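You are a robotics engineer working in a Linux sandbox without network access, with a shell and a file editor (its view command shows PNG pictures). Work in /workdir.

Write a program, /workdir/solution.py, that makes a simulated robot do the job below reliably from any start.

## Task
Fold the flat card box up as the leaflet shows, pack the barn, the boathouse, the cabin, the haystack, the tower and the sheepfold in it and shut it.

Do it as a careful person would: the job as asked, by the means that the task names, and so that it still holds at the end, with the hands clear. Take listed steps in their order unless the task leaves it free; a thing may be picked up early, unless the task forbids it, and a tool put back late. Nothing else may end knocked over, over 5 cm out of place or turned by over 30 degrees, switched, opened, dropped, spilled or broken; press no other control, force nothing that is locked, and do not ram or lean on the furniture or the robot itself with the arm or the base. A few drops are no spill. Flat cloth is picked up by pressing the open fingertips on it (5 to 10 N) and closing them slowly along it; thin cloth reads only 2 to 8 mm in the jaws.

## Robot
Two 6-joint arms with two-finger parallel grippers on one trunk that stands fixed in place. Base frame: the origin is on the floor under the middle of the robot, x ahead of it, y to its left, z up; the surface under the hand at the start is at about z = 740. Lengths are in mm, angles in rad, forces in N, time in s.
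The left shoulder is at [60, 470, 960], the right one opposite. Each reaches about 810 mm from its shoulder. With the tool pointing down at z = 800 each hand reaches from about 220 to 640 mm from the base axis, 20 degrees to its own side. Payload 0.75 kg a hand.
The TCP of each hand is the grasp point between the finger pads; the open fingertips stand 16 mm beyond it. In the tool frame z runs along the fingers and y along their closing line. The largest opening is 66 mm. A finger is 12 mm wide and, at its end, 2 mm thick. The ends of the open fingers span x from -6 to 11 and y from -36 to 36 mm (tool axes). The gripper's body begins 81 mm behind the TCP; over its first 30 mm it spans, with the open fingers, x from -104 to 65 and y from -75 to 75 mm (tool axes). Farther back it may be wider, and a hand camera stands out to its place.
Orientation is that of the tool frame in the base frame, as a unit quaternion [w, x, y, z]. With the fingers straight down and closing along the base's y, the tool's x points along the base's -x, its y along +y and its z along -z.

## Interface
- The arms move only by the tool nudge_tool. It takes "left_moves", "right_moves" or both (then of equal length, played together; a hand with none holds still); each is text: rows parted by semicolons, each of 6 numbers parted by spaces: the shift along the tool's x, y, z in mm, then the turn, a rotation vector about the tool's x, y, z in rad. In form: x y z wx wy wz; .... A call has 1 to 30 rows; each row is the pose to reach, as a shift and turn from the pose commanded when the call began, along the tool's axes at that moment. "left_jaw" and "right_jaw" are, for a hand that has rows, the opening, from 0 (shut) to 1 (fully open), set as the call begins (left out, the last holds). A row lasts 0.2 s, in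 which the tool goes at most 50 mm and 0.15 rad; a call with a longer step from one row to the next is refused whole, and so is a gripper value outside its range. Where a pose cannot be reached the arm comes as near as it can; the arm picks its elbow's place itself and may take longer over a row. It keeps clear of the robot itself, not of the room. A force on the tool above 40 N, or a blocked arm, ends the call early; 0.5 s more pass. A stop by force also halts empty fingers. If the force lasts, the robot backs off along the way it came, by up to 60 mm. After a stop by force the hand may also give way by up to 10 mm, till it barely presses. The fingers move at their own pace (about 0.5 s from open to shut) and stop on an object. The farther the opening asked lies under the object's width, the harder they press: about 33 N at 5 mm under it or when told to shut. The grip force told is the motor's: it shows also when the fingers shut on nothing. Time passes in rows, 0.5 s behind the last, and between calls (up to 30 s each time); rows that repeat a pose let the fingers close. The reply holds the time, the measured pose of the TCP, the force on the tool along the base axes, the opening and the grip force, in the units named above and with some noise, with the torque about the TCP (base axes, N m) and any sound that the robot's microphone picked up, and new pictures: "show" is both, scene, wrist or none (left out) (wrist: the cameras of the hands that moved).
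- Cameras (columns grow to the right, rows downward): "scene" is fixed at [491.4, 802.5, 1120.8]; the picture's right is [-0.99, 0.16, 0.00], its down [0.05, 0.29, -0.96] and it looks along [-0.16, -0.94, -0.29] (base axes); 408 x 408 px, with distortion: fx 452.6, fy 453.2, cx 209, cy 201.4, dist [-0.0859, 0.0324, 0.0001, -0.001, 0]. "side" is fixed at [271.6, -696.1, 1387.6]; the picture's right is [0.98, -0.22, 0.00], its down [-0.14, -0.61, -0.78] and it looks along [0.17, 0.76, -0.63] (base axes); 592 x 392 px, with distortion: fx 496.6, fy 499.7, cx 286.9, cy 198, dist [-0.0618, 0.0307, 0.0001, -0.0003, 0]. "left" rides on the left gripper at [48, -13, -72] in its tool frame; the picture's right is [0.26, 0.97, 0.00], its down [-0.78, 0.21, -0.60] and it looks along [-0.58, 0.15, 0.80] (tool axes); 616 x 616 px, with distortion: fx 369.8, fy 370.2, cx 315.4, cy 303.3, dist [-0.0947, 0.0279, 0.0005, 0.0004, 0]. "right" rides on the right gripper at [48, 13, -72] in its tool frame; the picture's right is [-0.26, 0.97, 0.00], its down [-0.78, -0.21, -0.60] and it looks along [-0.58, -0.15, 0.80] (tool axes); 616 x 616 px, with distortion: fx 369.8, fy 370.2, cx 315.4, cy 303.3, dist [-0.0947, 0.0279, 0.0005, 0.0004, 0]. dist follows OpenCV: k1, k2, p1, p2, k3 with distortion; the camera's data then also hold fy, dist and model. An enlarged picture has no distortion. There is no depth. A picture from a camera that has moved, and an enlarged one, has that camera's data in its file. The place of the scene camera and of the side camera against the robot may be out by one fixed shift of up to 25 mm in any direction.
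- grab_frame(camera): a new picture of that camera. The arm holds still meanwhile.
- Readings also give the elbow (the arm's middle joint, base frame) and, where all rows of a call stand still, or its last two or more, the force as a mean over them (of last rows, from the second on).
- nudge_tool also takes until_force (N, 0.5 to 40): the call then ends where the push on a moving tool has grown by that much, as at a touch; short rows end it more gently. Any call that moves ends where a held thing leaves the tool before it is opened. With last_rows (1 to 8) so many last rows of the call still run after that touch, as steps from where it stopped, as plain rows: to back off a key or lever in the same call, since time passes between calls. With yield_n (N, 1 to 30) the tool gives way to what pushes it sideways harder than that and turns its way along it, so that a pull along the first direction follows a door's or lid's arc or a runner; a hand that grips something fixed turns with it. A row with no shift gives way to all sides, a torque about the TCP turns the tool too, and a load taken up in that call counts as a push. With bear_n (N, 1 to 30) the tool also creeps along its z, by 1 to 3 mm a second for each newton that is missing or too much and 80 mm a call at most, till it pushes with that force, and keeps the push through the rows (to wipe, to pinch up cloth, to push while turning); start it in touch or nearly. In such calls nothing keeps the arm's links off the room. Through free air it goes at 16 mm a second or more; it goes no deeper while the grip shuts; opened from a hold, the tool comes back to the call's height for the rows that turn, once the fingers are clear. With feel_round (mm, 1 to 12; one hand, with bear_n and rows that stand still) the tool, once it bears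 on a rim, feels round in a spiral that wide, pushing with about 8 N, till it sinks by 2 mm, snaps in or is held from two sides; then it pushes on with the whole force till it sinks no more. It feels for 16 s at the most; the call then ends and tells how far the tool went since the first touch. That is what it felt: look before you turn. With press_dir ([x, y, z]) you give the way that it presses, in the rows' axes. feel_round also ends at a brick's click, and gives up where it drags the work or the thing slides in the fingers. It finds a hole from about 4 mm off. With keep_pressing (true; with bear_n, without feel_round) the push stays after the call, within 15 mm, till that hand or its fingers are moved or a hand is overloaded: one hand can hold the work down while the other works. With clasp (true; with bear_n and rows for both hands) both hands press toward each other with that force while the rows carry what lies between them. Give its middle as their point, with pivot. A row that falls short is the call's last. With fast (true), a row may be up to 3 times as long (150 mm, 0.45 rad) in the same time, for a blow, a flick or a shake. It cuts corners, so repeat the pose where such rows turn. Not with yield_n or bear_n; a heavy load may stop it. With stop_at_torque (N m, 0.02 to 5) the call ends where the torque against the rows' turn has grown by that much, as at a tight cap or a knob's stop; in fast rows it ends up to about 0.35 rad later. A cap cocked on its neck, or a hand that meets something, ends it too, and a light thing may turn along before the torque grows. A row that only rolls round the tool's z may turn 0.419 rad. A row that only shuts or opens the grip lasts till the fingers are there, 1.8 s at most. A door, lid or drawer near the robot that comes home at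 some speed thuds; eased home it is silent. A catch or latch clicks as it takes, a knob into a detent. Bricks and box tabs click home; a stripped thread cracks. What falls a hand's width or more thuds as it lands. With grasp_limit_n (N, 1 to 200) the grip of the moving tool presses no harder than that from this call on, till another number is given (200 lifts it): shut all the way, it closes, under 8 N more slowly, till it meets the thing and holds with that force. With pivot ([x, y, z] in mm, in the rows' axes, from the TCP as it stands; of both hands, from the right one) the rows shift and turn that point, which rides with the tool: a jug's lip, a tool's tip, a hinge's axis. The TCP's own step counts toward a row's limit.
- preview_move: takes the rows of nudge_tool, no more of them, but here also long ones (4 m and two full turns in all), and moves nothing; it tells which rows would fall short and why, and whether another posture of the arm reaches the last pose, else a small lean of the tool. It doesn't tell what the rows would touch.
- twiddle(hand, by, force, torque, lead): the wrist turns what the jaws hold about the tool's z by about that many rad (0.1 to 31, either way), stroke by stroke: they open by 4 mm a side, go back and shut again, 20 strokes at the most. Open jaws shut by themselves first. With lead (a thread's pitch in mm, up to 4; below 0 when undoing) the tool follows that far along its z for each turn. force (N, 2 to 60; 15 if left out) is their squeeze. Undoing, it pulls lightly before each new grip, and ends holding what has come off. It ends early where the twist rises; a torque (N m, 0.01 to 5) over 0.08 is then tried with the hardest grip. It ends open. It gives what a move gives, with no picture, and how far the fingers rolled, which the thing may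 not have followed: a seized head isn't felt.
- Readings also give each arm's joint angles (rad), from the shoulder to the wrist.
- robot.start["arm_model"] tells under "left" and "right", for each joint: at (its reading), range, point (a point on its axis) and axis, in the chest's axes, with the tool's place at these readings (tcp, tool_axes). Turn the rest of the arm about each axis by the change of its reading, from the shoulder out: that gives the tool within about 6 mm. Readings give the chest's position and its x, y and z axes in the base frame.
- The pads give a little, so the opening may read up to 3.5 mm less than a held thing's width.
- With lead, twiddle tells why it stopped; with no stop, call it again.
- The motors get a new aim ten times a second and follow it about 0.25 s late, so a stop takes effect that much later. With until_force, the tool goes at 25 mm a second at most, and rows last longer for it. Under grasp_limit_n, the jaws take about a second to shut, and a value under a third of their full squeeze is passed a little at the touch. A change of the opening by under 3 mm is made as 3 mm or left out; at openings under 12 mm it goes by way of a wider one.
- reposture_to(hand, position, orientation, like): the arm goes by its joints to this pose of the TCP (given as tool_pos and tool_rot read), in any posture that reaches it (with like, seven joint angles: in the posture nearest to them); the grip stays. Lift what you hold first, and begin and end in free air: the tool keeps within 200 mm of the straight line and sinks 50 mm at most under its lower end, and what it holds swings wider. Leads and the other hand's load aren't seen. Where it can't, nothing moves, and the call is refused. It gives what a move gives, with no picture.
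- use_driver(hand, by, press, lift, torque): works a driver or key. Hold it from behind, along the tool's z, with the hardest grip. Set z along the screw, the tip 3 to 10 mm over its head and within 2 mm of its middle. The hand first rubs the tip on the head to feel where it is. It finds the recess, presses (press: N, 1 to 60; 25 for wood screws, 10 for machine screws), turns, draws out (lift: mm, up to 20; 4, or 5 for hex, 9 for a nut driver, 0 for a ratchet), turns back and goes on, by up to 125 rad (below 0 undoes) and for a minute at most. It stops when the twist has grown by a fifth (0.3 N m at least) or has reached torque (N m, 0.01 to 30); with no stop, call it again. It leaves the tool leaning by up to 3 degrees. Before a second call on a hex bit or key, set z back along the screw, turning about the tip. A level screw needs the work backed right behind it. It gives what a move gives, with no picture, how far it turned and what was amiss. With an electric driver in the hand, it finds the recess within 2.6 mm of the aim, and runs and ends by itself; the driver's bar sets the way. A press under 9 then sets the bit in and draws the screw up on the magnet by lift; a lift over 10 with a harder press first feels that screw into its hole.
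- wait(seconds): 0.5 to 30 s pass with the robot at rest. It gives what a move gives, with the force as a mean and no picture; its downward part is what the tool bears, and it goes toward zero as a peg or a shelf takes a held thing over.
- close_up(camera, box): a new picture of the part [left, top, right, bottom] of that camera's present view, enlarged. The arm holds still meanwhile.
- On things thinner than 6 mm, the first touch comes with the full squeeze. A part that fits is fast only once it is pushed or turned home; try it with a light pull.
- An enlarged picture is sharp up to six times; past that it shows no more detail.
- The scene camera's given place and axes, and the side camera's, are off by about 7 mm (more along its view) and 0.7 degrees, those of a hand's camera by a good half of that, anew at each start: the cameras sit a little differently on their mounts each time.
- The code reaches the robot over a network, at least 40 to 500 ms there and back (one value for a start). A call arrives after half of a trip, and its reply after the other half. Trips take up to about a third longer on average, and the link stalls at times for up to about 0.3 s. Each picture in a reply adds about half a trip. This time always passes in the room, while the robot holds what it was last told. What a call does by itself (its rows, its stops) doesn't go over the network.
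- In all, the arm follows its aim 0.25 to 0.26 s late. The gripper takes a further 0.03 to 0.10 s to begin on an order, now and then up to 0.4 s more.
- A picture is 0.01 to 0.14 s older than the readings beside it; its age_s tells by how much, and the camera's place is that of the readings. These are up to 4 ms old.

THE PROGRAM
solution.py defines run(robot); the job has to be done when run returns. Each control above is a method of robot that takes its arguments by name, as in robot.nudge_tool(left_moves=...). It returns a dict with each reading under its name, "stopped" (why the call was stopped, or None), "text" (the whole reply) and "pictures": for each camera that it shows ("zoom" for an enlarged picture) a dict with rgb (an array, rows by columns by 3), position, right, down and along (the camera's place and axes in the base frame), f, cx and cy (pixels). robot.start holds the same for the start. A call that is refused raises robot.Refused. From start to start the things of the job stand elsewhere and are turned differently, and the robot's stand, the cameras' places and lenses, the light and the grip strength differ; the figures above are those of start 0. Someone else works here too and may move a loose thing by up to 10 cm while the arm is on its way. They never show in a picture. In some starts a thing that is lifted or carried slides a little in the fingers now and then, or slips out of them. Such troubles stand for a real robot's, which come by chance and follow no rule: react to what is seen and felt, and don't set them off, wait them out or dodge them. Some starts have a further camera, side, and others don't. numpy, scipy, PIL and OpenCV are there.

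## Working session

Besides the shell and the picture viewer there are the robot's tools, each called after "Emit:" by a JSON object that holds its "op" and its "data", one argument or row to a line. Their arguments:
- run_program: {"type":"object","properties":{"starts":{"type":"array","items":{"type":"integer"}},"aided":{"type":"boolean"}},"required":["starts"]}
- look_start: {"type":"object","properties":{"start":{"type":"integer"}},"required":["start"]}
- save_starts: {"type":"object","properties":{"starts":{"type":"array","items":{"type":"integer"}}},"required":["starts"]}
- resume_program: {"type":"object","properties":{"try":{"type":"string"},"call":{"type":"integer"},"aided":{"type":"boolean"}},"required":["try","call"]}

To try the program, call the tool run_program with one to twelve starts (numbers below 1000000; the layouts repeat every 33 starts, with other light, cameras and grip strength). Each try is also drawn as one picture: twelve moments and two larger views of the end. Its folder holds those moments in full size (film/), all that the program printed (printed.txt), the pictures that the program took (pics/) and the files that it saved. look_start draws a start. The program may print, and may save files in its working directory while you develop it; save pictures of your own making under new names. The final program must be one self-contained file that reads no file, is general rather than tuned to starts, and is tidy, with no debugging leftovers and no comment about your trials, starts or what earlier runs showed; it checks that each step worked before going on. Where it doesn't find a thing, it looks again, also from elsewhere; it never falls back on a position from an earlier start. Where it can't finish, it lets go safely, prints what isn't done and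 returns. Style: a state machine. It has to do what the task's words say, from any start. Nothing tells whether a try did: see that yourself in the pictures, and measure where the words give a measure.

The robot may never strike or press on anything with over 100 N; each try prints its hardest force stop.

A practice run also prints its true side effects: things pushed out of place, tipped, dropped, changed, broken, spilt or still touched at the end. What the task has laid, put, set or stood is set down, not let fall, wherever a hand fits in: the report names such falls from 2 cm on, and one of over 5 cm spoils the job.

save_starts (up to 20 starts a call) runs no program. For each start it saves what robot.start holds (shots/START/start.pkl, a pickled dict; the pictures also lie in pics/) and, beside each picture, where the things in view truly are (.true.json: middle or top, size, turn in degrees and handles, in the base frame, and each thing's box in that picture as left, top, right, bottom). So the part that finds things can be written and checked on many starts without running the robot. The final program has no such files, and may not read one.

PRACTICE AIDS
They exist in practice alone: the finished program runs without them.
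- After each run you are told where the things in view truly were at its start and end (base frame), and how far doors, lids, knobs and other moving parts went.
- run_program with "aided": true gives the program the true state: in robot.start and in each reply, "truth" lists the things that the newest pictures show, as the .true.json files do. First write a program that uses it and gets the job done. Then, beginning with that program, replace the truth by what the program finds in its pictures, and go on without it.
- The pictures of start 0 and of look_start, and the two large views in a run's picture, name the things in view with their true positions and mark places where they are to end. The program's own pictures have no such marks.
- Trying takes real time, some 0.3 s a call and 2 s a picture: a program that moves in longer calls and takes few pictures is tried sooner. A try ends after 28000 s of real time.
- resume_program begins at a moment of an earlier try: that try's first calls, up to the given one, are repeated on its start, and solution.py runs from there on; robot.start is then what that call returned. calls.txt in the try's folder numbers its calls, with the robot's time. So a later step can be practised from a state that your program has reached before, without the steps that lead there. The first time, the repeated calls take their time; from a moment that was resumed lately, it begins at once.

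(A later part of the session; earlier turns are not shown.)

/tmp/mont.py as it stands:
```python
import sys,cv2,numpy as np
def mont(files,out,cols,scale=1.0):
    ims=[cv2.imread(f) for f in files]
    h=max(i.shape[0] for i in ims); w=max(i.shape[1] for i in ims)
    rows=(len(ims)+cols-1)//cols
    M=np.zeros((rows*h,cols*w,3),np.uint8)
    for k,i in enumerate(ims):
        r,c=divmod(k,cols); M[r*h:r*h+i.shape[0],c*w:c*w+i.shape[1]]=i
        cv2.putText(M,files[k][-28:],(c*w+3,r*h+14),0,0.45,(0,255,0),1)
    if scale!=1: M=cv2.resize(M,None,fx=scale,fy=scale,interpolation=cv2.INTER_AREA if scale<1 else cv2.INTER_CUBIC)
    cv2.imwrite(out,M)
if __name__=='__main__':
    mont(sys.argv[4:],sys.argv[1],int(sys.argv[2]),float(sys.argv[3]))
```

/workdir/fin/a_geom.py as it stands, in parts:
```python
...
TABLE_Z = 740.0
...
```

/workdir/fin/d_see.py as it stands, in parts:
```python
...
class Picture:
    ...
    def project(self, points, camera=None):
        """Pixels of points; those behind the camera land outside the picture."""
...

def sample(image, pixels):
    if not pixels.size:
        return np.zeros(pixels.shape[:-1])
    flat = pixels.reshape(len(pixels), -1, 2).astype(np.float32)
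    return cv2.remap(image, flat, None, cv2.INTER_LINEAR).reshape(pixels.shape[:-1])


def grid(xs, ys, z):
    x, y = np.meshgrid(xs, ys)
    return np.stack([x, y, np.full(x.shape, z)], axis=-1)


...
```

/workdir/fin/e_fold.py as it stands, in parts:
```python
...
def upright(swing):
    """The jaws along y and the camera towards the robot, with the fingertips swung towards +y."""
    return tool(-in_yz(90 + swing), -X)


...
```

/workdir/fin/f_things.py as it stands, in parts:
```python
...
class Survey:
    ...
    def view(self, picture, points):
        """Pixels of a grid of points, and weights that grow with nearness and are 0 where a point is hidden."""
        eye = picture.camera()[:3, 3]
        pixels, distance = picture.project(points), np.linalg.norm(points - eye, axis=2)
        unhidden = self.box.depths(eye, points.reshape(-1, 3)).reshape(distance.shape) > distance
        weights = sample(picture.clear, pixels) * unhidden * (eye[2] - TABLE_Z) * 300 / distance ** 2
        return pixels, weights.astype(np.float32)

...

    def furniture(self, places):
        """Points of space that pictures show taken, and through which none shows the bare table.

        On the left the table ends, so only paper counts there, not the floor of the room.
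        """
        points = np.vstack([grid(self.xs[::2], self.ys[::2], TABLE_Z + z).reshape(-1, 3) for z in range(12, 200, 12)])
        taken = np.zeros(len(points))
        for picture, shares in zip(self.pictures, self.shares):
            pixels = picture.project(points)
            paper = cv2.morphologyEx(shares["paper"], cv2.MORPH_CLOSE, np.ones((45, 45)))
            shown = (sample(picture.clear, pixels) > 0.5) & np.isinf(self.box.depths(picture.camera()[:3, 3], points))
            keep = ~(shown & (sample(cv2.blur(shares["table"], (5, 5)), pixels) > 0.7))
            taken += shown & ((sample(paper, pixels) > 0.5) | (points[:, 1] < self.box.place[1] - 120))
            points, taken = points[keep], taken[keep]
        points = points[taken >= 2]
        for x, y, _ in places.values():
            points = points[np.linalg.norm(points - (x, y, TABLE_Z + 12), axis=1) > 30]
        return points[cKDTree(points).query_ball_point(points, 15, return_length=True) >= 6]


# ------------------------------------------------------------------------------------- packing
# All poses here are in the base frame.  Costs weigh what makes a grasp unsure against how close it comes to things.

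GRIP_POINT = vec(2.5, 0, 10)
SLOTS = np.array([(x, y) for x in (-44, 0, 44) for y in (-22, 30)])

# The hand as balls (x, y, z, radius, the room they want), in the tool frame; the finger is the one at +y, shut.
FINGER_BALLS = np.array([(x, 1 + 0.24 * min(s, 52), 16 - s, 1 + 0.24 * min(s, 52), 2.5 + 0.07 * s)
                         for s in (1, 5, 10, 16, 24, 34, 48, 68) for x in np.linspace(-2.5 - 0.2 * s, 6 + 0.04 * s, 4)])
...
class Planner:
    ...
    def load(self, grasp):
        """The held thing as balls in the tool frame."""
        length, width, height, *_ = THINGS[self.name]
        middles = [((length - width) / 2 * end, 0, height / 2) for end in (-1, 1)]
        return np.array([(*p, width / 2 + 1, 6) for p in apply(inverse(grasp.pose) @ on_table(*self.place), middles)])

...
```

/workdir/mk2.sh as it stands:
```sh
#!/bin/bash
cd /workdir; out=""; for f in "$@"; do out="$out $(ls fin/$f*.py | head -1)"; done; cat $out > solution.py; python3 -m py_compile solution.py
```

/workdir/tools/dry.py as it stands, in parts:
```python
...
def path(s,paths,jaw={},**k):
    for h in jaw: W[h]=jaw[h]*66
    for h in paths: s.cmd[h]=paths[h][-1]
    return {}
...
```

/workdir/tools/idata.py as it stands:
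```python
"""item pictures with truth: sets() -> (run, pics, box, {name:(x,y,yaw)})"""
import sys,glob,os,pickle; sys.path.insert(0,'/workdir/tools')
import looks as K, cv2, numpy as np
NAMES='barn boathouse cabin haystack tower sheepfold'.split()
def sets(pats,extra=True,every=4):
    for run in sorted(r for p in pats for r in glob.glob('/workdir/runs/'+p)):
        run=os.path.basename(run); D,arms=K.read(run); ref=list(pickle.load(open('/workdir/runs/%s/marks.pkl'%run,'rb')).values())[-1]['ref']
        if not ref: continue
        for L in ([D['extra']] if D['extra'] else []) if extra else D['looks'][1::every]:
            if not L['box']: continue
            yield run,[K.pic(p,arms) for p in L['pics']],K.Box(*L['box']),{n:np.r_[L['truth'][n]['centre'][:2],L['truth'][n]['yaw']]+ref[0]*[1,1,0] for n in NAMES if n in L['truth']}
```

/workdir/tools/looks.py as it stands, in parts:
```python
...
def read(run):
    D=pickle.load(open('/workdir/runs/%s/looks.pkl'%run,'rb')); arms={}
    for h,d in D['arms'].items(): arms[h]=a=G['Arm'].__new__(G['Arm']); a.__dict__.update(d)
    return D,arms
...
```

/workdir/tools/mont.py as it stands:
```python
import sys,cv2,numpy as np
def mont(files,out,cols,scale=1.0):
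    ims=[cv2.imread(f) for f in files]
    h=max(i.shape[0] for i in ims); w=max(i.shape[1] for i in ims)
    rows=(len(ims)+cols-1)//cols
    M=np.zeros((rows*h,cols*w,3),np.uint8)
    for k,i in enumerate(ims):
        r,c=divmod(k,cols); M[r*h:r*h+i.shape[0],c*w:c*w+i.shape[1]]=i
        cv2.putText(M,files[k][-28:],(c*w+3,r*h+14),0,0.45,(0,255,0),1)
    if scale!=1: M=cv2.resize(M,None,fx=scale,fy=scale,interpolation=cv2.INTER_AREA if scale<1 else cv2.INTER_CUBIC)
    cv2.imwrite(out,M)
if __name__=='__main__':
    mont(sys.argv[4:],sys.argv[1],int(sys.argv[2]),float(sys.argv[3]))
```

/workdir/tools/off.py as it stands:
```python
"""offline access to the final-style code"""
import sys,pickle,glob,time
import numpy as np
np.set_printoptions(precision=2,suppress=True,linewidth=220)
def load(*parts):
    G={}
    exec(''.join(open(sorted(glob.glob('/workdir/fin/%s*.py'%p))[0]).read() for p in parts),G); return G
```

```bash
cd /workdir && cat fin/e_fold.py
```

```text
# ------------------------------------------------------------------------------------- folding
# Creased card springs back by some two fifths, so each panel is bent far beyond its place and held there.
# All poses here are in the box's frame.  `way` is +1 for the right (far) side of the box, -1 for the left.

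PRESSING = tool(lean(0, -35), Y)


def upright(swing):
    """The jaws along y and the camera towards the robot, with the fingertips swung towards +y."""
    return tool(-in_yz(90 + swing), -X)


def drag_blank(rig, blank, places):
    """Slide the blank through places on the table, under a fingertip of each hand."""
    rig.frame = np.eye(4)
    rots = {"left": tool(lean(0, -33), Y), "right": tool(lean(0, 25), -Y)}
    across = np.linspace(-1, 1, 13) * (35 if blank.angles.any() else 65)

    def stray(spot):
        return max(abs(apply(on_table(*place), spot)[0] - 372) for place in [blank.place] + places)

    spots = {hand: min(grid(across, ys, 5).reshape(-1, 3), key=stray)
             for hand, ys in (("left", (140, 105)), ("right", (-55, -100)))}

    def at(hand, place, height=0):
        return tip_at(rots[hand], apply(on_table(*place), spots[hand]) + height * Z)

    rig.travel({hand: at(hand, blank.place, 130) for hand in HANDS}, dict.fromkeys(HANDS, 0))
    rig.move_both({hand: [at(hand, blank.place, 12)] for hand in HANDS})
    rig.move_both({hand: [at(hand, blank.place), (at(hand, blank.place), -11 * Z)] for hand in HANDS}, step=4)
    for start, end in zip([blank.place] + places, places):
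        pulls = {hand: 4 * unit((at(hand, end) - at(hand, start))[:3, 3]) - 11 * Z for hand in HANDS}
        rig.move_both({hand: [(at(hand, start + share * (end - start)), pulls[hand])
                              for share in np.linspace(0, 1, 6)] for hand in HANDS}, step=9, rest=2)
    lags = {hand: np.clip((at(hand, end) - rig.pose(hand))[:3, 3] * [1, 1, 0], -15, 15) for hand in HANDS}
    rig.move_both({hand: [(shift(*lags[hand]) @ at(hand, end), pulls[hand])] for hand in HANDS}, step=4, rest=2)
    rig.move_both({hand: [rig.pose(hand), shift(0, 0, 130) @ rig.pose(hand)] for hand in HANDS})


def hold_down(rig, x, y, force, width=OPEN):
    """Press the box to the table with both fingertips of the left hand."""
    def at(height):
        return tip_at(PRESSING, (x, y, height))

    if rig.tip("left")[2] > 30:
        rig.travel({"left": at(120)}, {"left": width})
    else:
        rig.rise("left", 18)
    rig.move("left", at(15))
    rig.move("left", at(5), step=4)
    rig.move("left", (at(5), force[2] * Z), (at(5), force), frozen=True)


def fold_side(rig, box, way, bend):
    """Hook a side's edge off the table, get a finger under it and roll it over the floor."""
    angle = box[side_name(way)]
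    out, crease = way * X, vec(81.5 * way, -50, 0)
    rot = tool(lean(-13 * way, 0), Y)
    finger = finger_towards(rot, out)

    def at(point):
        return tip_at(rot, crease + point, finger, OPEN)

    def spoke(a):
        return cos(a) * out + sin(a) * Z

    def behind(a):
        low = 49 * spoke(a) + min(11, 49 * sin(a) - 2) * rot[:, 2]
        share = np.clip((a - 45) / 35, 0, 1)
        return (1 - share) * low + share * 38 * spoke(a) + CARD / 2 * (Z - spoke(a + 90))

    def pushing(a):
        return at(behind(a)), 4 * spoke(a + 90) - 3 * (a < 50) * spoke(a)

    if angle < 9:
        hold_down(rig, -22 * way, -24, vec(7 * way, 0, -24), 50)
    rig.travel({"right": at(59 * out + 110 * Z)}, {"right": OPEN})
    if angle < 9:
        for push in (14, 16, 18):
            rig.move("right", at(59 * out + 25 * Z), at(55 * out + 10 * Z))
            rig.move("right", at(54 * out + Z), step=3)
            rig.move("right", at(54 * out - 5 * Z), step=3, rest=1, frozen=True)
            level = np.clip(rig.tip("right", finger)[2], -3, 2) * Z
            rig.move("right", (at(48.5 * out + level), -push * out - 6 * Z), step=3, frozen=True)
            rig.move("right", *[(at(48.5 * spoke(a) + level), min(3, 0.2 * a) * spoke(a + 90) - push * spoke(a))
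                                for a in np.linspace(0, 34, 9)[1:]], step=4)
            rig.wait(1.5)
            if np.linalg.norm(rig.tip("right", finger) - crease) > 44:
                break
        else:
            return
        angle = 12
        rig.move("right", at(59 * out + 22 * Z), step=6)
    angle = min(angle, 60)
    rig.move("right", at(behind(angle) + 8 * out + 12 * Z), at(behind(angle) + 7 * out), step=8)
    hold_down(rig, -18 * way, 52, vec(2 * way, 0, -20), 50)
    rig.move("right", *map(pushing, np.linspace(angle, bend, 22)), step=6, rest=2)
    aim = bend
    for _ in range(3):
        tip = rig.tip("right", finger) - crease - CARD / 2 * Z
        short = bend - angle_of(tip @ out, tip[2]) - 2.3
        if short < 1.5:
            break
        aim += min(short, 10)
        rig.move("right", pushing(aim), rest=2)
    rig.wait(6)
    rig.move("right", *[at(behind(a)) for a in np.linspace(bend - 10, 70, 6)], step=8)


def side_name(way, part="side"):
    return ("right " if way > 0 else "left ") + part


def fold_front_ear(rig, box, way, bend):
    """Take a front ear between the loose jaws and swing it in."""
    angle = box[side_name(way, "front ear")]

    def along(a):
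        return vec(-way * sin(a), -cos(a), 0)

    def at(a, aside=0, height=24, side=88):
        heading = np.clip(a, -10, 150)
        point = vec(way * (81.5 + 24 * cos(side) / sin(side)), -73.4, height) + 44 * along(a)
        return tip_at(tool(-Z, way * along(heading)), point + aside * along(heading + 90))

    side = box[side_name(way)]
    hold_down(rig, 0, 135, -20 * Z)
    rig.travel({"right": at(angle, 0, 110, side)}, {"right": 36})
    rig.move("right", at(angle, 0, 24, side))
    if angle < 0:
        rig.move("right", *[at(a, 14) for a in np.linspace(angle, 0, 4)], step=8)
    angle = max(angle, 0)
    rig.move("right", at(angle), jaw=8, rest=1)
    rig.move("right", *map(at, np.linspace(angle, bend, 20)), step=8, swing=0.14)
    rig.wait(6)
    rig.move("right", *map(at, np.linspace(bend, 90, 8)), step=8, swing=0.14)
    rig.move("right", at(90), at(90, 0, 90), jaw=25)


def near_finger(y, z, swing, width=OPEN):
    """The upright tool with the tip of its finger on the -y side at a point."""
    return tip_at(upright(swing), (0, y, z), -1, width)


def far_finger(y, z, swing, width=OPEN):
    return tip_at(upright(swing), (0, y, z), 1, width)


def raise_front_wall(rig, box):
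    """Lift the box by a side, get a finger under the front, raise it and crease the wall's top."""
    def at(y, z, swing):
        """While it leans low, the hand keeps to the robot's side, away from what stands on the table."""
        low = np.clip((swing - 35) / 10, 0, 1)
        return tip_at(turn(Z, -28 * low) @ upright(swing), (-10 - 35 * low, y, z), -1, OPEN)

    def under(a, radius, swing):
        return at(-76.5 - radius * cos(a) - 1.5 * sin(a), 1.5 + radius * sin(a), swing)

    def side_at(height):
        return tip_at(tool(lean(0, -15), Y), (-81.5, -10, height))

    rig.travel({"left": side_at(120), "right": at(-200, 130, 25)}, {"left": 30, "right": OPEN})
    rig.move_both({"left": [side_at(60), side_at(24)], "right": [at(-200, 50, 35), at(-200, 12, 45)]})
    rig.move("left", side_at(24), jaw=0, rest=2)
    rig.move("right", at(-198, 5, 45), step=4)
    rig.move("left", side_at(50), step=8)
    rig.move("right", at(-166, 5, 45), step=8)
    rig.move("left", side_at(27), step=6)
    rig.move("left", side_at(27), side_at(27), side_at(27), side_at(80), jaw=30)
    hold_down(rig, 0, 60, vec(0, -3, -20))
    rig.move("right", *[under(*step) for step in ((15, 90, 45), (30, 88, 40), (45, 85, 35), (60, 80, 30),
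                                                  (75, 75, 25), (90, 72, 20))], step=7)
    rig.move("right", *[(at(-78 + 22 * sin(a), 50.6 + 22 * cos(a) + 1.5 * sin(a), 20), 8 * in_yz(-a))
                        for a in (0, 15, 30, 45, 60)], step=4)
    rig.wait(3)
    rig.move("right", at(-80, 70, 20), at(-130, 60, 25), at(-170, 75, 30), at(-190, 130, 30), step=12)


def roll_front_wall(rig):
    """Roll the inner wall over the ears, squeeze it till its tabs are over their slots, and press them home.

    The tabs scrape over the floor; rocking the jaws forward lifts them, and rocking back lowers them.
    """
    def squeeze(swing, grip):
        rig.move("right", (near_finger(-78, 7, swing, 12), -2 * Z), jaw=0, swing=0.025, rest=4, grasp_limit_n=grip)

    hold_down(rig, 0, 105, vec(0, -3, -18))
    rig.travel({"right": far_finger(-165, 150, 30, 56)}, {"right": 56})
    rig.move("right", far_finger(-165, 90, 35, 56), far_finger(-150, 80, 35, 56))
    rig.move("right", *[far_finger(*step, 56) for step in ((-115, 84, 35), (-80, 92, 35), (-55, 89, 32), (-39, 75, 20),
                                                           (-33, 63, 8), (-31, 52, 0), (-31, 36, 0))], step=6)
    for y, z, width, swing in ((-83, 28, 46, 0), (-79, 18, 37, -2), (-78.5, 6, 32, -3), (-78, 6, 24, -3)):
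        rig.move("right", (near_finger(y, z, swing, width), -3 * Z), jaw=width, step=3, rest=2)
    for _ in range(4):
        squeeze(-3, 200)
        squeeze(5, 200)
        if rig.arms["right"].width < 11.5:
            break
        squeeze(-3, 4)
    squeeze(-3, 200)
    for grip in (12, 3):
        squeeze(-3, grip)
    rig.move("right", rig.pose("right"), jaw=40, rest=3, grasp_limit_n=200)
    rig.rise("right", 62)
    rig.move("right", tip_at(upright(0), (0, -70.5, 60)), jaw=0, rest=2)
    rig.move("right", (tip_at(upright(0), (0, -70.5, 52)), -22 * Z), step=3, rest=3)


def pinch_front_wall(rig):
    """Hold the box down by its front wall with the right hand."""
    rig.travel({"right": tip_at(upright(0), (0, -73.5, 110))}, {"right": 30})
    rig.move("right", FRONT_PINCH)
    rig.move("right", FRONT_PINCH, jaw=0, rest=2)
    rig.move("right", (FRONT_PINCH, -15 * Z))


FRONT_PINCH = tip_at(upright(0), (0, -73.5, 15))


def let_go_front_wall(rig):
    rig.move("right", rig.pose("right"))
    rig.move("right", shift(0, 0, 3) @ rig.pose("right"), jaw=28, rest=2)
    rig.rise("right", 70)


def fold_back_ear(rig, box, way, bend):
    """Sweep a back ear in with the shut jaws."""
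    def at(a, height=30):
        leading = vec(-10.6 * np.clip(3 * cos(a), -1, 1), 8.25 - 11.75 * np.clip(3 * sin(a), -1, 1))
        x, y = vec(81.5, 73.4) + 42 * in_xy(a + 90)[:2] + 1.5 * in_xy(a)[:2] - leading
        return tip_at(tool(lean(way * np.clip(-a / 4, 0, 12), -25), Y), (way * x, y, height))

    start = box[side_name(way, "back ear")] - 24
    rig.travel({"left": at(start, 110)}, {"left": 0})
    rig.move("left", at(start))
    rig.move("left", *[(at(a), -3 * vec(way * cos(a), sin(a), 0)) for a in np.linspace(start + 12, bend, 22)], step=9)
    rig.wait(6)
    rig.move("left", *map(at, np.linspace(bend - 10, 70, 7)), at(70, 80), step=10)


def on_lid(wall, lid, along, inside=-1.5, x=0):
    """A point of the lid, for these angles of the back wall and of the lid's crease, from which `along` counts."""
    return vec(x, 76.5, 1.5) + 49.2 * in_yz(wall) + along * in_yz(wall + lid) + inside * in_yz(wall + lid + 90)


def lid_slope(box):
    _, y, z = apply(inverse(box.frame()) @ box.panel_poses()[NUMBER["lid"]], (0, 240, 1.5))
    return angle_of(y - 76.5, z - 1.5)


def raise_back_wall(rig, box):
    """Tip the box forward by its front wall, get a finger under the lid and raise it with the back wall."""
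    def at(y, z):
        return far_finger(y, z, -45)

    def under(slope, along=166):
        return at(*on_lid(slope, 0, along)[1:])

    slope = max(10, lid_slope(box) - 5)
    if slope < 12:
        rig.travel({"left": at(326, 110)}, {"left": OPEN})
        rig.move("left", at(326, 8))
        tipped = shift(0, -78, 0) @ pose(turn(X, 7)) @ shift(0, 78, 0) @ FRONT_PINCH
        rig.move("right", (tipped, -5 * Z), step=3, swing=0.03)
        rig.move("left", at(288, 8), step=10)
        rig.move("right", (FRONT_PINCH, -15 * Z), step=3, swing=0.04)
    else:
        rig.travel({"left": shift(0, 0, 60) @ under(slope, 215)}, {"left": OPEN})
        rig.move("left", under(slope, 215))
    rig.move("left", *map(under, np.linspace(slope, 100, 10)), step=14)
    rig.wait(4)
    rig.move("left", *map(under, np.arange(90, 39, -10)), under(40, 205), step=16)


def fold_wing(rig, box, way, width):
    """Roll a wing up between the jaws, then squeeze it down on the lid till the jaws are so wide."""
    rest, angle = lid_slope(box), box[side_name(way, "lid wing")]

    def pinching(a, along=103):
        spoke = way * cos(a) * X + sin(a) * in_yz(rest + 90)
        return tip_at(tool(-in_yz(rest), -way * spoke), on_lid(rest, 0, along, 0, way * 77) + 33 * spoke)

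    def astride(x, opening, roll, slope=70, along=103):
        inside, pitch = in_yz(slope + 90), roll * (0.25 if way > 0 else 0.38)
        rot = tool(-in_yz(slope - pitch), -cos(roll) * X + way * sin(roll) * inside)
        across = rot[:, 1] * finger_towards(rot, inside)
        outer = on_lid(slope, 0, along, -1.5 - 5 * sin(roll), way * (x - opening * abs(across[0])))
        return tip_at(rot, outer + across * opening / 2)

    if angle < 35:
        rig.travel({"left": pinching(angle, 225)}, {"left": 60})
        rig.move("left", pinching(angle))
        rig.move("left", pinching(angle), jaw=0, rest=2)
        rig.move("left", *map(pinching, np.linspace(angle, 108, 15)), swing=0.14)
        rig.wait(2)
        rig.move("left", *map(pinching, np.linspace(108, 62, 7)), swing=0.14)
        rig.move("left", pinching(62), pinching(62, 205), jaw=30)
    rig.travel({"left": astride(125, OPEN, 56, rest - 7, 215)}, {"left": OPEN})
    rig.move("left", astride(125, OPEN, 56, rest - 7), *[astride(120, OPEN, 56, s) for s in np.linspace(rest, 70, 4)])
    for x, opening, roll in ((72, OPEN, 56), (62, 44, 45), (52, 30, 25), (43, width, 0)):
        rig.move("left", astride(x, opening, roll), jaw=opening, step=8)
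    rig.wait(5.5)
    rig.move("left", *[astride(40, 52, 0, s) for s in np.linspace(70, rest, 4)], astride(40, 52, 0, rest, 215), jaw=52)


def fold_flap(rig, box, bend):
    """Crease the lid's flap half way: it has to stay springy, since its friction keeps the lid shut."""
    rest, angle = vec(box["back wall"], box["lid"]), box["lid flap"]

    def at(a, radius=14):
        """The lid is drawn back where the flap would point too far forward."""
        excess = np.clip(0.5 * (a - 80), 0, 18) + rest[1] * np.clip((a - 10) / 50, 0, 1)
        wall, lid = rest - excess * unit(rest) / unit(rest).sum()
        return tip_at(upright(wall + lid + a - 90), on_lid(wall, lid, 142.9, 0) + radius * in_yz(wall + lid + a))

    rig.travel({"left": at(angle, 85)}, {"left": 60})
    rig.move("left", at(angle))
    rig.move("left", at(angle), jaw=0, rest=2)
    rig.move("left", *map(at, np.linspace(angle, bend, 14)), swing=0.14)
    rig.wait(4)
    rig.move("left", *map(at, np.linspace(bend, 60, 6)), swing=0.14)
    rig.move("left", at(60), at(60, 70), jaw=30)


def spanning(other, width, gape, alongs, inside=-1.5):
    """The point over the closing lid that lies a jaws' width from the other fingertip."""
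    return min((on_lid(90, 90 - gape, along, inside) for along in alongs),
               key=lambda point: abs(np.linalg.norm(point - other) - width))


def swing_lid(rig, box):
    """While the right hand holds the front down, the left swings the lid over and stays astride its crease.

    The fingertip slides down the lid as it pushes, which keeps the box from tipping.  Tells whether it went well.
    """
    def behind(slope, off=0):
        wall = min(slope - box["lid"], 90)
        _, y, z = on_lid(wall, slope - wall, np.interp(slope, (40, 90, 138), (125, 102, 60)), -1.5 - off)
        swing = -np.degrees(np.arccos(np.clip((85 - y) / 62, 0.42, 1)))
        return near_finger(y, z, swing, 62), (off == 0) * 2.5 * in_yz(slope + 90)

    def astride(y):
        _, lid_y, lid_z = spanning(vec(0, y, 43), 62, 29, np.arange(20, 80, 0.25))
        return near_finger(lid_y, lid_z, angle_of(lid_z - 43, y - lid_y) - 90, 62), 2.5 * in_yz(-120)

    def on_front(y, z):
        return far_finger(y, z, 39, 16)

    rest = box["back wall"] + box["lid"]
    pushes = [behind(slope) for slope in np.linspace(rest + 3, 138, 12)]
    around = [shift(0, 100, 130) @ behind(rest, 25)[0], shift(0, 70, 30) @ behind(rest, 25)[0], behind(rest, 25)]
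    rig.travel({"right": on_front(-85, 130), "left": around[0]}, {"right": 16, "left": 62})
    rig.move("right", on_front(-77, 72), on_front(-75, 58))
    rig.move("right", on_front(-75, 53), step=3)
    rig.move("right", (on_front(-75, 52.5), -18 * Z), (on_front(-75, 52.5), 3 * Y - 20 * Z), frozen=True)
    rig.move("left", *around[1:])
    rig.move("left", *pushes, step=9, rest=2)
    swung = gap(rig.pose("left"), rig.aim("left"))[0] < 9 and rig.tip("right", 1)[2] > 45
    if not swung:
        rig.move("left", *pushes[::-1], *around[::-1], step=12)
    rig.move("right", rig.pose("right"))
    rig.move("right", on_front(-77, 59), on_front(-120, 85), far_finger(-120, 170, 35, 16), step=12)
    if swung:
        rig.move("left", astride(80), astride(77), step=6, rest=2)
    return swung


def tuck_flap(rig, box):
    """One fingertip bends the flap in behind the front wall; the other then presses the lid down flush."""
    rest, width = box["lid flap"], 47

    def on_flap(gape, flap, off=0):
        heading = 180 - gape + flap
        near = on_lid(90, 90 - gape, 142.9, 0) + 28 * in_yz(heading) + (1.5 + off) * in_yz(heading - 90)
        hover = np.interp(flap, (85, 105), (6, 0)) + off
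        far = spanning(near, width, gape, np.arange(30, 130, 0.25), -1.5 - hover)
        push = 0.07 * max(flap - rest, 0) * in_yz(heading + 90) - (gape < 20) * Z
        return near_finger(*near[1:], angle_of(*(far - near)[1:]), width), push

    rig.move("right", on_flap(27, rest, 35), on_flap(27, rest, 6), jaw=width)
    for bend in (110, 118):
        rig.move("right", *[on_flap(27, a) for a in np.linspace(rest, bend, 8)], step=4, rest=1)
        rig.move("right", on_flap(22, bend), on_flap(17, bend), on_flap(12.5, bend), step=4, rest=2)
        _, y, z = rig.tip("right", 1)
        if angle_of(76.5 - y, z - 52.2) < 16.5:
            rig.move("right", (far_finger(y, z, 12, width), -Z), (far_finger(y - 1, z - 2, 0, width), -2 * Z), swing=0.06)
            to_wall = min(y + 73, OPEN)
            rig.move("right", *[(far_finger(y - 2, height, 0, to_wall), -push * Z)
                                for height, push in ((z - 3, 2), (58, 3), (52.2, 4), (52.2, 8))], jaw=to_wall, step=3, rest=3)
            return
        rig.move("right", on_flap(27, bend - 15), on_flap(27, rest, 6), step=6)


def let_go_lid(rig):
    """The hands leave by ways that are free also if the lid springs open."""
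    left = rig.pose("left")
    rig.move("left", shift(0, 10, 5) @ left, shift(0, 70, 50) @ left, shift(0, 130, 170) @ left, step=14)
    right = rig.pose("right")
    rig.move("right", right, shift(0, 0, 12) @ right, step=3)
    rig.move("right", shift(0, -50, 60) @ right, shift(0, -70, 150) @ right)
```

```bash
cd /workdir && python3 - <<'E'
p='fin/d_see.py'; s=open(p).read()
old=s[s.index("def sample(image, pixels):"):s.index("def grid(")]
new='''def sample(image, pixels):
    count = pixels.size // 2
    table = np.resize(pixels.astype(np.float32), (count // 256 + 1, 256, 2))
    return cv2.remap(image, table, None, cv2.INTER_LINEAR).ravel()[:count].reshape(pixels.shape[:-1])


'''
open(p,'w').write(s.replace(old,new))
E
cat tools/looks.py | head -30; ./mk2.sh a_ b_ c_ d_ e_ f_ h_ z_; time python3 tools/evp.py '063_*'
```

```text
"""replay the looks of runs offline"""
import sys,pickle,glob; sys.path.insert(0,'/workdir/tools')
from off import *
import cv2
G=load('a_','b_','c_','d_','f_'); Box=G['Box']; PANELS=G['PANELS']
SHORT=dict(zip(PANELS,'floor RS LS RFE LFE RBE LBE FW WT IW BW lid RW LW F'.split()))
def read(run):
    D=pickle.load(open('/workdir/runs/%s/looks.pkl'%run,'rb')); arms={}
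    for h,d in D['arms'].items(): arms[h]=a=G['Arm'].__new__(G['Arm']); a.__dict__.update(d)
    return D,arms
def pic(p,arms):
    a=arms[p['hand']]; a.joints=p['joints']; return G['Picture'](dict(p['data'],rgb=cv2.imdecode(p['data']['rgb'],1)),a)
def pics(L,arms): return [pic(p,arms) for p in L['pics']]
def text(b,T):
    out=[]
    for n,a in zip(PANELS,b.angles):
        t=T.get(n,{}).get('now')
        if t is not None and abs(t-a)>2.5: out.append('%s %.0f/%.0f'%(SHORT[n],a,t))
    return ' '.join(out)
def draw(p,b,r=3):
    im=cv2.resize(p.data['rgb'][...,::-1].copy(),None,fx=2,fy=2,interpolation=cv2.INTER_CUBIC)
    if b is not None:
        e=G['find_edges'](p,b,r); P=p.project(b.edges()[0][e.numbers]+e.rims)
        for q,s,w in zip(P,e.strength,e.weights): cv2.circle(im,(int(2*q[0]+0.5),int(2*q[1]+0.5)),1,(0,255,0) if s>0.4 else (0,0,255),-1)
    return im
def crop(p,b,im,m=30):
    P=2*p.project(b.edges()[0]); lo=np.maximum(P.min(0)-m,0).astype(int); hi=np.minimum(P.max(0)+m,im.shape[1::-1]).astype(int); return im[lo[1]:hi[1],lo[0]:hi[0]]
def sheet(ims,out,h=520):
    cv2.imwrite(out,np.hstack([cv2.resize(i,(int(i.shape[1]*h/i.shape[0]),h),interpolation=cv2.INTER_AREA) for i in ims]))
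if __name__=='__main__':
063_start17 6 23173 1.5s
hay[582. 133.] l c5 t32 |c0 u0 |c23 h200 4s
cab[498.  92.] l c11 t40 |c1 u8 |c1 h165 4s
she[ 628. -338.] r c56 t16 |c0 u8 |c0 h200 4s
bar[ 565. -107.] r c109 t48 |c0 u24 |c195 h165 3s
boa[559. -26.] l c171 t48 |c8 u16 |c131 h200 2s
tow[ 623. -184.] r c185 t48 |c3 u16 |c3 h200 1s
063_start28 6 25421 1.8s
cab[718. 209.] l c14 t-40 |c0 u0 |c3 h200 5s
tow[ 570. -191.] r c27 t-48 |c0 u8 |c7 h70 4s
bar[569. 119.] l c39 t-48 |c1 u16 |c0 h200 4s
she[537.  -1.] r c85 t40 |c0 u16 |c1 h200 3s
boa[594.  16.] l c153 t48 |c4 u24 |c4 h200 2s
hay[608. -70.] r c271 t-48 |c10 u24 |c8 h200 1s
063_start7 6 30186 1.5s
tow[ 413. -294.] r c11 t-48 |c0 u8 |c0 h165 5s
boa[515. 155.] l c14 t40 |c0 u8 |c9 h200 5s
cab[ 561. -225.] r c52 t-40 |c0 u0 |c0 h200 4s
hay[ 527. -144.] r c98 t32 |c0 u16 |c0 h200 3s
bar[532.  33.] l c146 t48 |c16 u24 |c80 h200 2s
she[582. -74.] r c152 t48 |c9 u24 |c44 h200 1s
real	1m33.154s
user	1m33.864s
sys	0m0.524s
```

View /workdir/v/a.png

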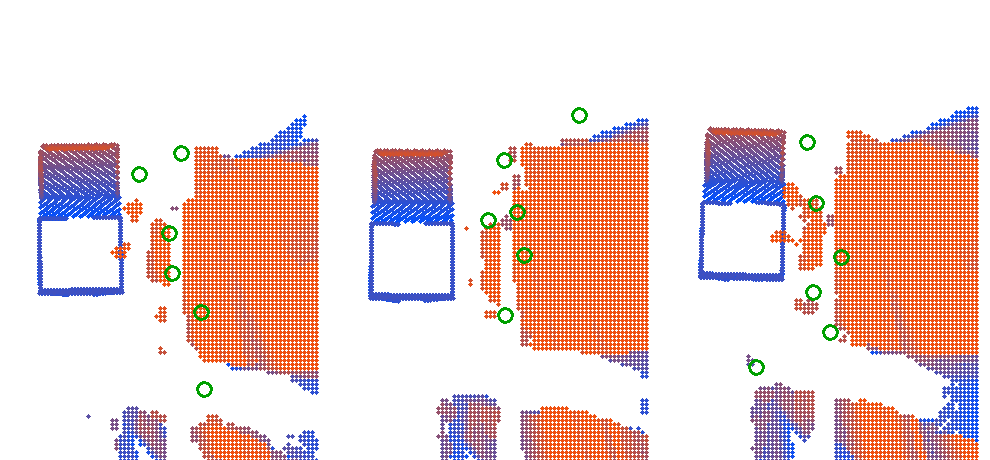

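```bash
cd /workdir && python3 - <<'E'
import json,glob
for s in (17,28,7,31):
    T={}
    for f in glob.glob('shots/%d/pics/*.true.json'%s):
        d=json.load(open(f)); d=d['things'] if isinstance(d,dict) and 'things' in d else d
        for t in d: T[t['name']]=t
    print(s)
    for n,t in T.items():
        if 'flat card box ' in n: continue
        print('  ',n,{k:v for k,v in t.items() if k in('centre','top','size','yaw')})
E
python3 tools/mont.py v/a.png 2 0.9 shots/17/pics/*scene.png shots/28/pics/*scene.png  start0/pics/000_side.png shots/7/pics/*scene.png; ls runs/063_start17/pics | tail -22
```

```text
17
   flat card box {'centre': [396.0, -165.0, 741.0], 'size': [163.0, 153.0, 3.0], 'yaw': 28.0}
   barn {'centre': [563.0, -101.0, 752.0], 'size': [38.0, 24.0, 24.0], 'yaw': -91.0}
   boathouse {'centre': [557.0, -19.0, 752.0], 'size': [34.0, 22.0, 24.0], 'yaw': 169.0}
   cabin {'centre': [472.0, 94.0, 751.0], 'size': [28.0, 20.0, 22.0], 'yaw': -131.0}
   haystack {'centre': [578.0, 141.0, 752.0], 'size': [28.0, 28.0, 24.0], 'yaw': -179.0}
   tower {'centre': [623.0, -176.0, 751.0], 'size': [30.0, 24.0, 22.0], 'yaw': -81.0}
   sheepfold {'centre': [632.0, -330.0, 748.0], 'size': [34.0, 24.0, 17.0], 'yaw': 152.0}
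28
   flat card box {'centre': [356.0, -119.0, 741.0], 'size': [163.0, 153.0, 3.0], 'yaw': -1.0}
   barn {'centre': [564.0, 125.0, 752.0], 'size': [38.0, 24.0, 24.0], 'yaw': -138.0}
   boathouse {'centre': [590.0, 21.0, 752.0], 'size': [34.0, 22.0, 24.0], 'yaw': -141.0}
   cabin {'centre': [712.0, 216.0, 751.0], 'size': [28.0, 20.0, 22.0], 'yaw': -10.0}
   haystack {'centre': [604.0, -64.0, 752.0], 'size': [28.0, 28.0, 24.0], 'yaw': -137.0}
   tower {'centre': [569.0, -186.0, 751.0], 'size': [30.0, 24.0, 22.0], 'yaw': -129.0}
   sheepfold {'centre': [534.0, 3.0, 748.0], 'size': [34.0, 24.0, 17.0], 'yaw': -71.0}
7
   flat card box {'centre': [285.0, -17.0, 741.0], 'size': [163.0, 153.0, 3.0], 'yaw': -5.0}
   barn {'centre': [497.0, 32.0, 752.0], 'size': [38.0, 24.0, 24.0], 'yaw': 27.0}
   boathouse {'centre': [493.0, 155.0, 752.0], 'size': [34.0, 22.0, 24.0], 'yaw': 167.0}
   cabin {'centre': [557.0, -229.0, 751.0], 'size': [28.0, 20.0, 22.0], 'yaw': 50.0}
   haystack {'centre': [506.0, -140.0, 752.0], 'size': [28.0, 28.0, 24.0], 'yaw': -98.0}
   tower {'centre': [409.0, -296.0, 751.0], 'size': [30.0, 24.0, 22.0], 'yaw': 42.0}
   sheepfold {'centre': [580.0, -77.0, 748.0], 'size': [34.0, 24.0, 17.0], 'yaw': -57.0}
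31
   flat card box {'centre': [326.0, 25.0, 741.0], 'size': [163.0, 153.0, 3.0], 'yaw': 21.0}
   barn {'centre': [531.0, 36.0, 752.0], 'size': [38.0, 24.0, 24.0], 'yaw': -59.0}
   boathouse {'centre': [588.0, -58.0, 752.0], 'size': [34.0, 22.0, 24.0], 'yaw': -177.0}
   cabin {'centre': [464.0, -194.0, 751.0], 'size': [28.0, 20.0, 22.0], 'yaw': 154.0}
   haystack {'centre': [590.0, 100.0, 752.0], 'size': [28.0, 28.0, 24.0], 'yaw': 171.0}
   tower {'centre': [482.0, 129.0, 751.0], 'size': [30.0, 24.0, 22.0], 'yaw': 116.0}
   sheepfold {'centre': [479.0, -334.0, 748.0], 'size': [34.0, 24.0, 17.0], 'yaw': 86.0}
   green lead {'centre': [323.0, -408.0, 742.0]}
353_right.json
353_right.png
355_left.json
355_left.png
355_right.json
355_right.png
357_left.json
357_left.png
357_right.json
357_right.png
362_left.json
362_left.png
362_right.json
362_right.png
383_left.json
383_left.png
383_right.json
383_right.png
385_left.json
385_left.png
385_right.json
385_right.png
```

View /workdir/v/a.png

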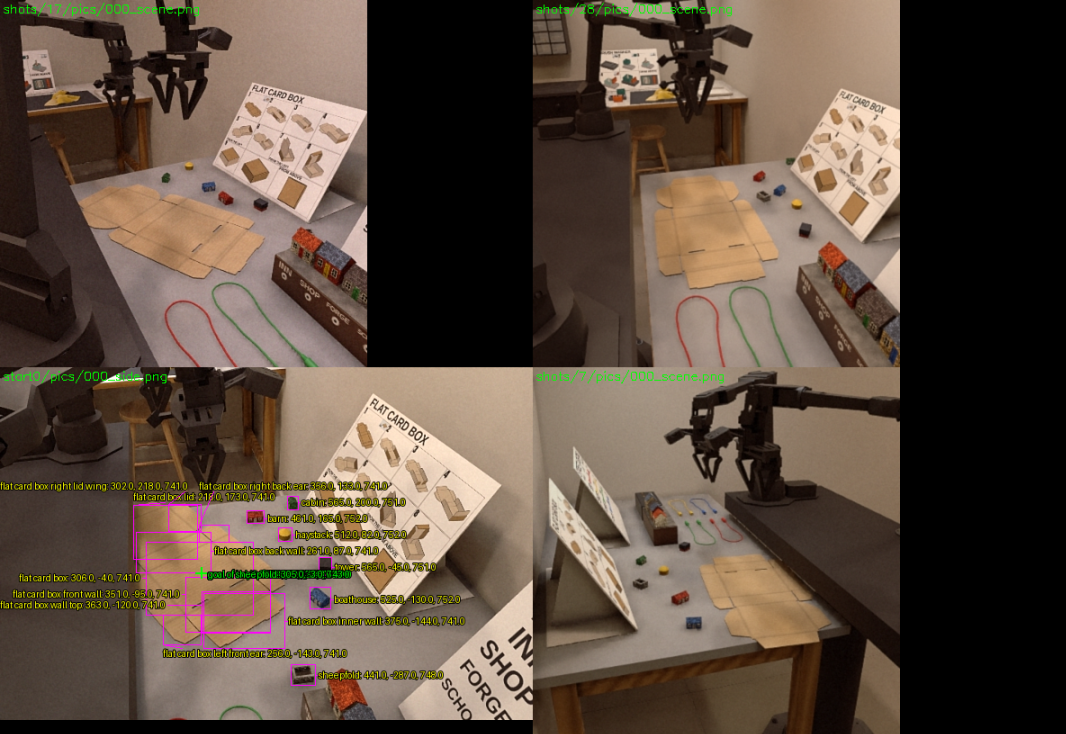

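```bash
cd /workdir && cat > /tmp/s.py <<'E'
import sys; sys.path.insert(0,'/workdir/tools')
from idata import *
for run,P,box,T in sets([sys.argv[1]]):
    ims=[cv2.resize(p.data['rgb'][...,::-1],None,fx=0.6,fy=0.6,interpolation=cv2.INTER_AREA) for p in P]
    cv2.imwrite('/workdir/v/b.png',np.vstack([np.hstack(ims[0::2]),np.hstack(ims[1::2])]))
E
python3 /tmp/s.py 063_start17
```

```text
(no output)
```

View /workdir/v/b.png

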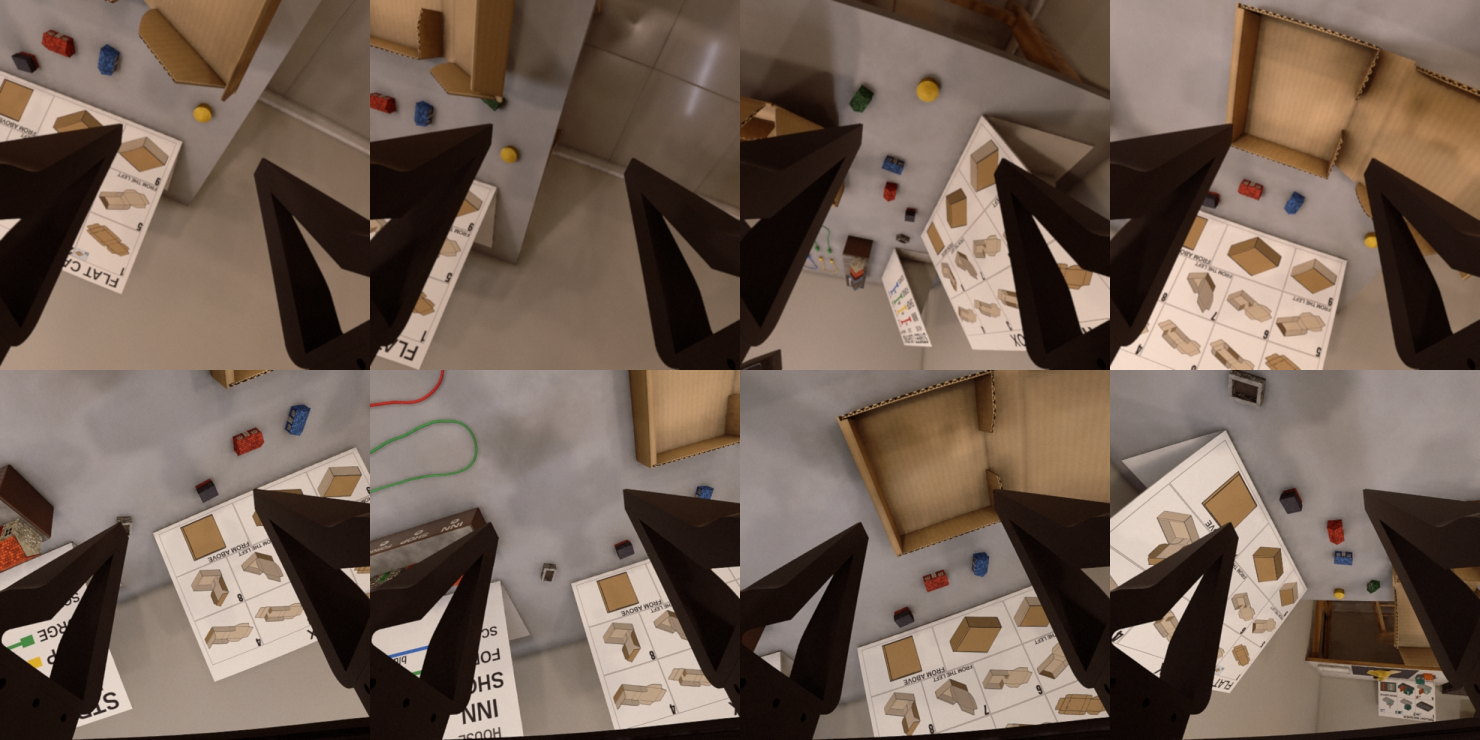

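```bash
cd /workdir && python3 - <<'E'
p='fin/f_things.py'; s=open(p).read()
old=s[s.index("    def furniture(self, places):"):s.index("# ------------------------------------------------------------------------------------- packing")]
new='''    def furniture(self, places):
        """Points of space through which no picture shows the bare table, built up from the table layer by layer.

        Leaflets lean away from the robot, all else stands upright.  On the left the table ends, so only paper counts there.
        """
        ground = grid(self.xs[::2], self.ys[::2], TABLE_Z)
        bare = [cv2.blur(shares["table"], (5, 5)) for shares in self.shares]
        papers = [cv2.morphologyEx(shares["paper"], cv2.MORPH_CLOSE, np.ones((45, 45))) for shares in self.shares]
        taken = np.ones(ground.shape[:2], bool)
        for x, y, _ in places.values():
            taken &= np.linalg.norm(ground - (x, y, TABLE_Z), axis=2) > 26
        layers = []
        for height in range(8, 200, 10):
            views = [(p.clear, p.project(ground + height * Z)) for p in self.pictures]
            shown = np.array([sample(*view) > 0.5 for view in views])
            free = (shown & [sample(image, view[1]) > 0.7 for image, view in zip(bare, views)]).any(axis=0)
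            paper = (shown & [sample(image, view[1]) > 0.5 for image, view in zip(papers, views)]).sum(axis=0)
            if layers:
                leaning = np.roll(cv2.dilate(np.uint8(taken), np.ones((3, 1))), 1, axis=1) > 0
                taken = ~free & np.where(paper > 0.7 * shown.sum(axis=0), leaning, taken)
            else:
                taken &= ~free & ((paper > 1) | (shown.sum(axis=0) > 1) & (ground[..., 1] < self.box.place[1] - 120))
                taken = cv2.morphologyEx(np.uint8(taken), cv2.MORPH_OPEN, np.ones((3, 3))) > 0
            layers.append(ground[taken] + height * Z)
        return np.vstack(layers)


'''
open(p,'w').write(s.replace(old,new))
E
time python3 tools/evp.py '063_*'
```

```text
063_start17 6 14000 0.2s
she[ 628. -338.] r c0 t8 |c0 u0 |c0 h70 1s
hay[582. 133.] l c2 t-16 |c0 u0 |c0 h100 0s
bar[ 565. -107.] r c3 t16 |c0 u0 |c0 h70 0s
tow[ 623. -184.] r c3 t16 |c0 u0 |c0 h70 0s
boa[559. -26.] r c9 t32 |c1 u16 |c1 h70 1s
cab[498.  92.] l c11 t40 |c14 u16 |c3 h100 0s
063_start28 6 14805 0.2s
tow[ 570. -191.] r c0 t-8 |c0 u0 |c0 h70 1s
bar[569. 119.] l c4 t-16 |c0 u0 |c0 h100 1s
hay[608. -70.] r c4 t32 |c0 u8 |c0 h70 1s
she[537.  -1.] r c10 t24 |c0 u8 |c0 h70 1s
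cab[718. 209.] l c10 t40 |c0 u16 |c1 h100 1s
boa[594.  16.] r c17 t-48 |c0 u16 |c0 h70 0s
063_start7 6 20688 0.2s
cab[ 561. -225.] r c0 t0 |c0 u0 |c0 h70 1s
hay[ 527. -144.] r c0 t0 |c0 u0 |c0 h70 1s
tow[ 413. -294.] r c2 t8 |c0 u0 |c0 h70 1s
she[582. -74.] r c5 t24 |c0 u0 |c0 h70 1s
boa[515. 155.] l c11 t32 |c3 u8 |c1 h130 1s
bar[532.  33.] r c14 t32 |c0 u8 |c0 h70 0s
real	0m44.526s
user	0m43.888s
sys	0m0.448s
```

View /workdir/v/a.png

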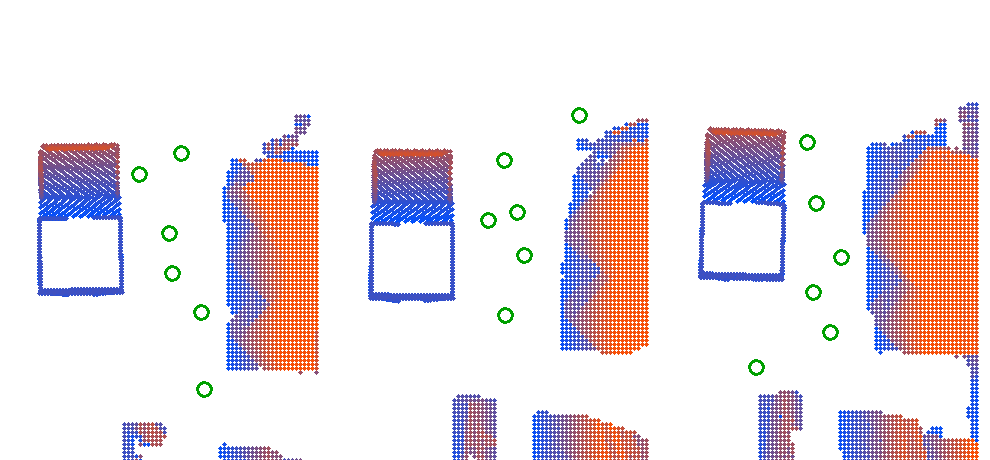

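```bash
cd /workdir && python3 - <<'E'
p='fin/f_things.py'; s=open(p).read()
old=s[s.index("    def furniture(self, places):"):s.index("# ------------------------------------------------------------------------------------- packing")]
new='''    def furniture(self, places):
        """Points of space taken by what stands round about, from the ground that no picture shows bare.

        Leaflets lean away from the robot; all else counts as upright.  On the left the table ends, so only paper counts there.
        """
        def votes(images, points):
            pixels = [p.project(points) for p in self.pictures]
            return sum((sample(p.clear, at) > 0.5) & (sample(image, at) > 0.7)
                       for p, image, at in zip(self.pictures, images, pixels))

        def solid(mask):
            return cv2.morphologyEx(np.uint8(mask), cv2.MORPH_OPEN, np.ones((3, 3)))

        ground = grid(self.xs[::2], self.ys[::2], TABLE_Z + 8)
        bare = [cv2.blur(shares["table"], (5, 5)) for shares in self.shares]
        shown = votes([p.clear for p in self.pictures], ground)
        paper = votes([cv2.morphologyEx(s["paper"], cv2.MORPH_CLOSE, np.ones((45, 45))) for s in self.shares], ground)
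        covered = (shown > 1) & (votes(bare, ground) == 0)
        for place in places.values():
            covered &= np.linalg.norm(ground[..., :2] - place[:2], axis=2) > 26
        leaning = solid(covered & (paper >= shown / 2))
        upright = solid(covered & (ground[..., 1] < self.box.place[1] - 120) & (cv2.dilate(leaning, np.ones((7, 7))) == 0))
        layers = []
        for height in range(0, 200, 10):
            layers.append(ground[(leaning > 0) | (upright > 0) & (height < 110)] + height * Z)
            leaning = np.roll(leaning, 1, axis=1) * (np.arange(leaning.shape[1]) > 0)
        return np.vstack(layers)


'''
open(p,'w').write(s.replace(old,new))
E
time python3 tools/evp.py '063_*,056_*' | cut -c1-60
```

```text
063_start17 6 14104 0.1s
she[ 628. -338.] r c0 t8 |c0 u0 |c0 h70 0s
hay[582. 133.] l c2 t-16 |c0 u0 |c0 h100 0s
bar[ 565. -107.] r c3 t16 |c0 u0 |c0 h70 0s
tow[ 623. -184.] r c3 t16 |c0 u0 |c0 h70 0s
boa[559. -26.] r c9 t32 |c1 u16 |c1 h70 1s
cab[498.  92.] l c11 t40 |c14 u16 |c3 h100 0s
063_start28 6 13749 0.1s
tow[ 570. -191.] r c0 t-8 |c0 u0 |c0 h70 1s
bar[569. 119.] l c4 t-16 |c0 u0 |c0 h100 1s
hay[608. -70.] r c4 t32 |c0 u8 |c0 h70 1s
she[537.  -1.] r c10 t24 |c0 u8 |c0 h70 1s
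cab[718. 209.] l c10 t40 |c0 u16 |c1 h100 1s
boa[594.  16.] r c17 t-48 |c0 u16 |c0 h70 0s
063_start7 6 21128 0.1s
cab[ 561. -225.] r c0 t0 |c0 u0 |c0 h70 1s
hay[ 527. -144.] r c0 t0 |c0 u0 |c0 h70 1s
tow[ 413. -294.] r c2 t8 |c0 u0 |c0 h70 1s
she[582. -74.] r c5 t24 |c0 u0 |c0 h70 1s
boa[515. 155.] l c11 t32 |c3 u8 |c1 h130 1s
bar[532.  33.] r c14 t32 |c0 u8 |c0 h70 0s
real	0m42.239s
user	0m41.695s
sys	0m0.503s
```

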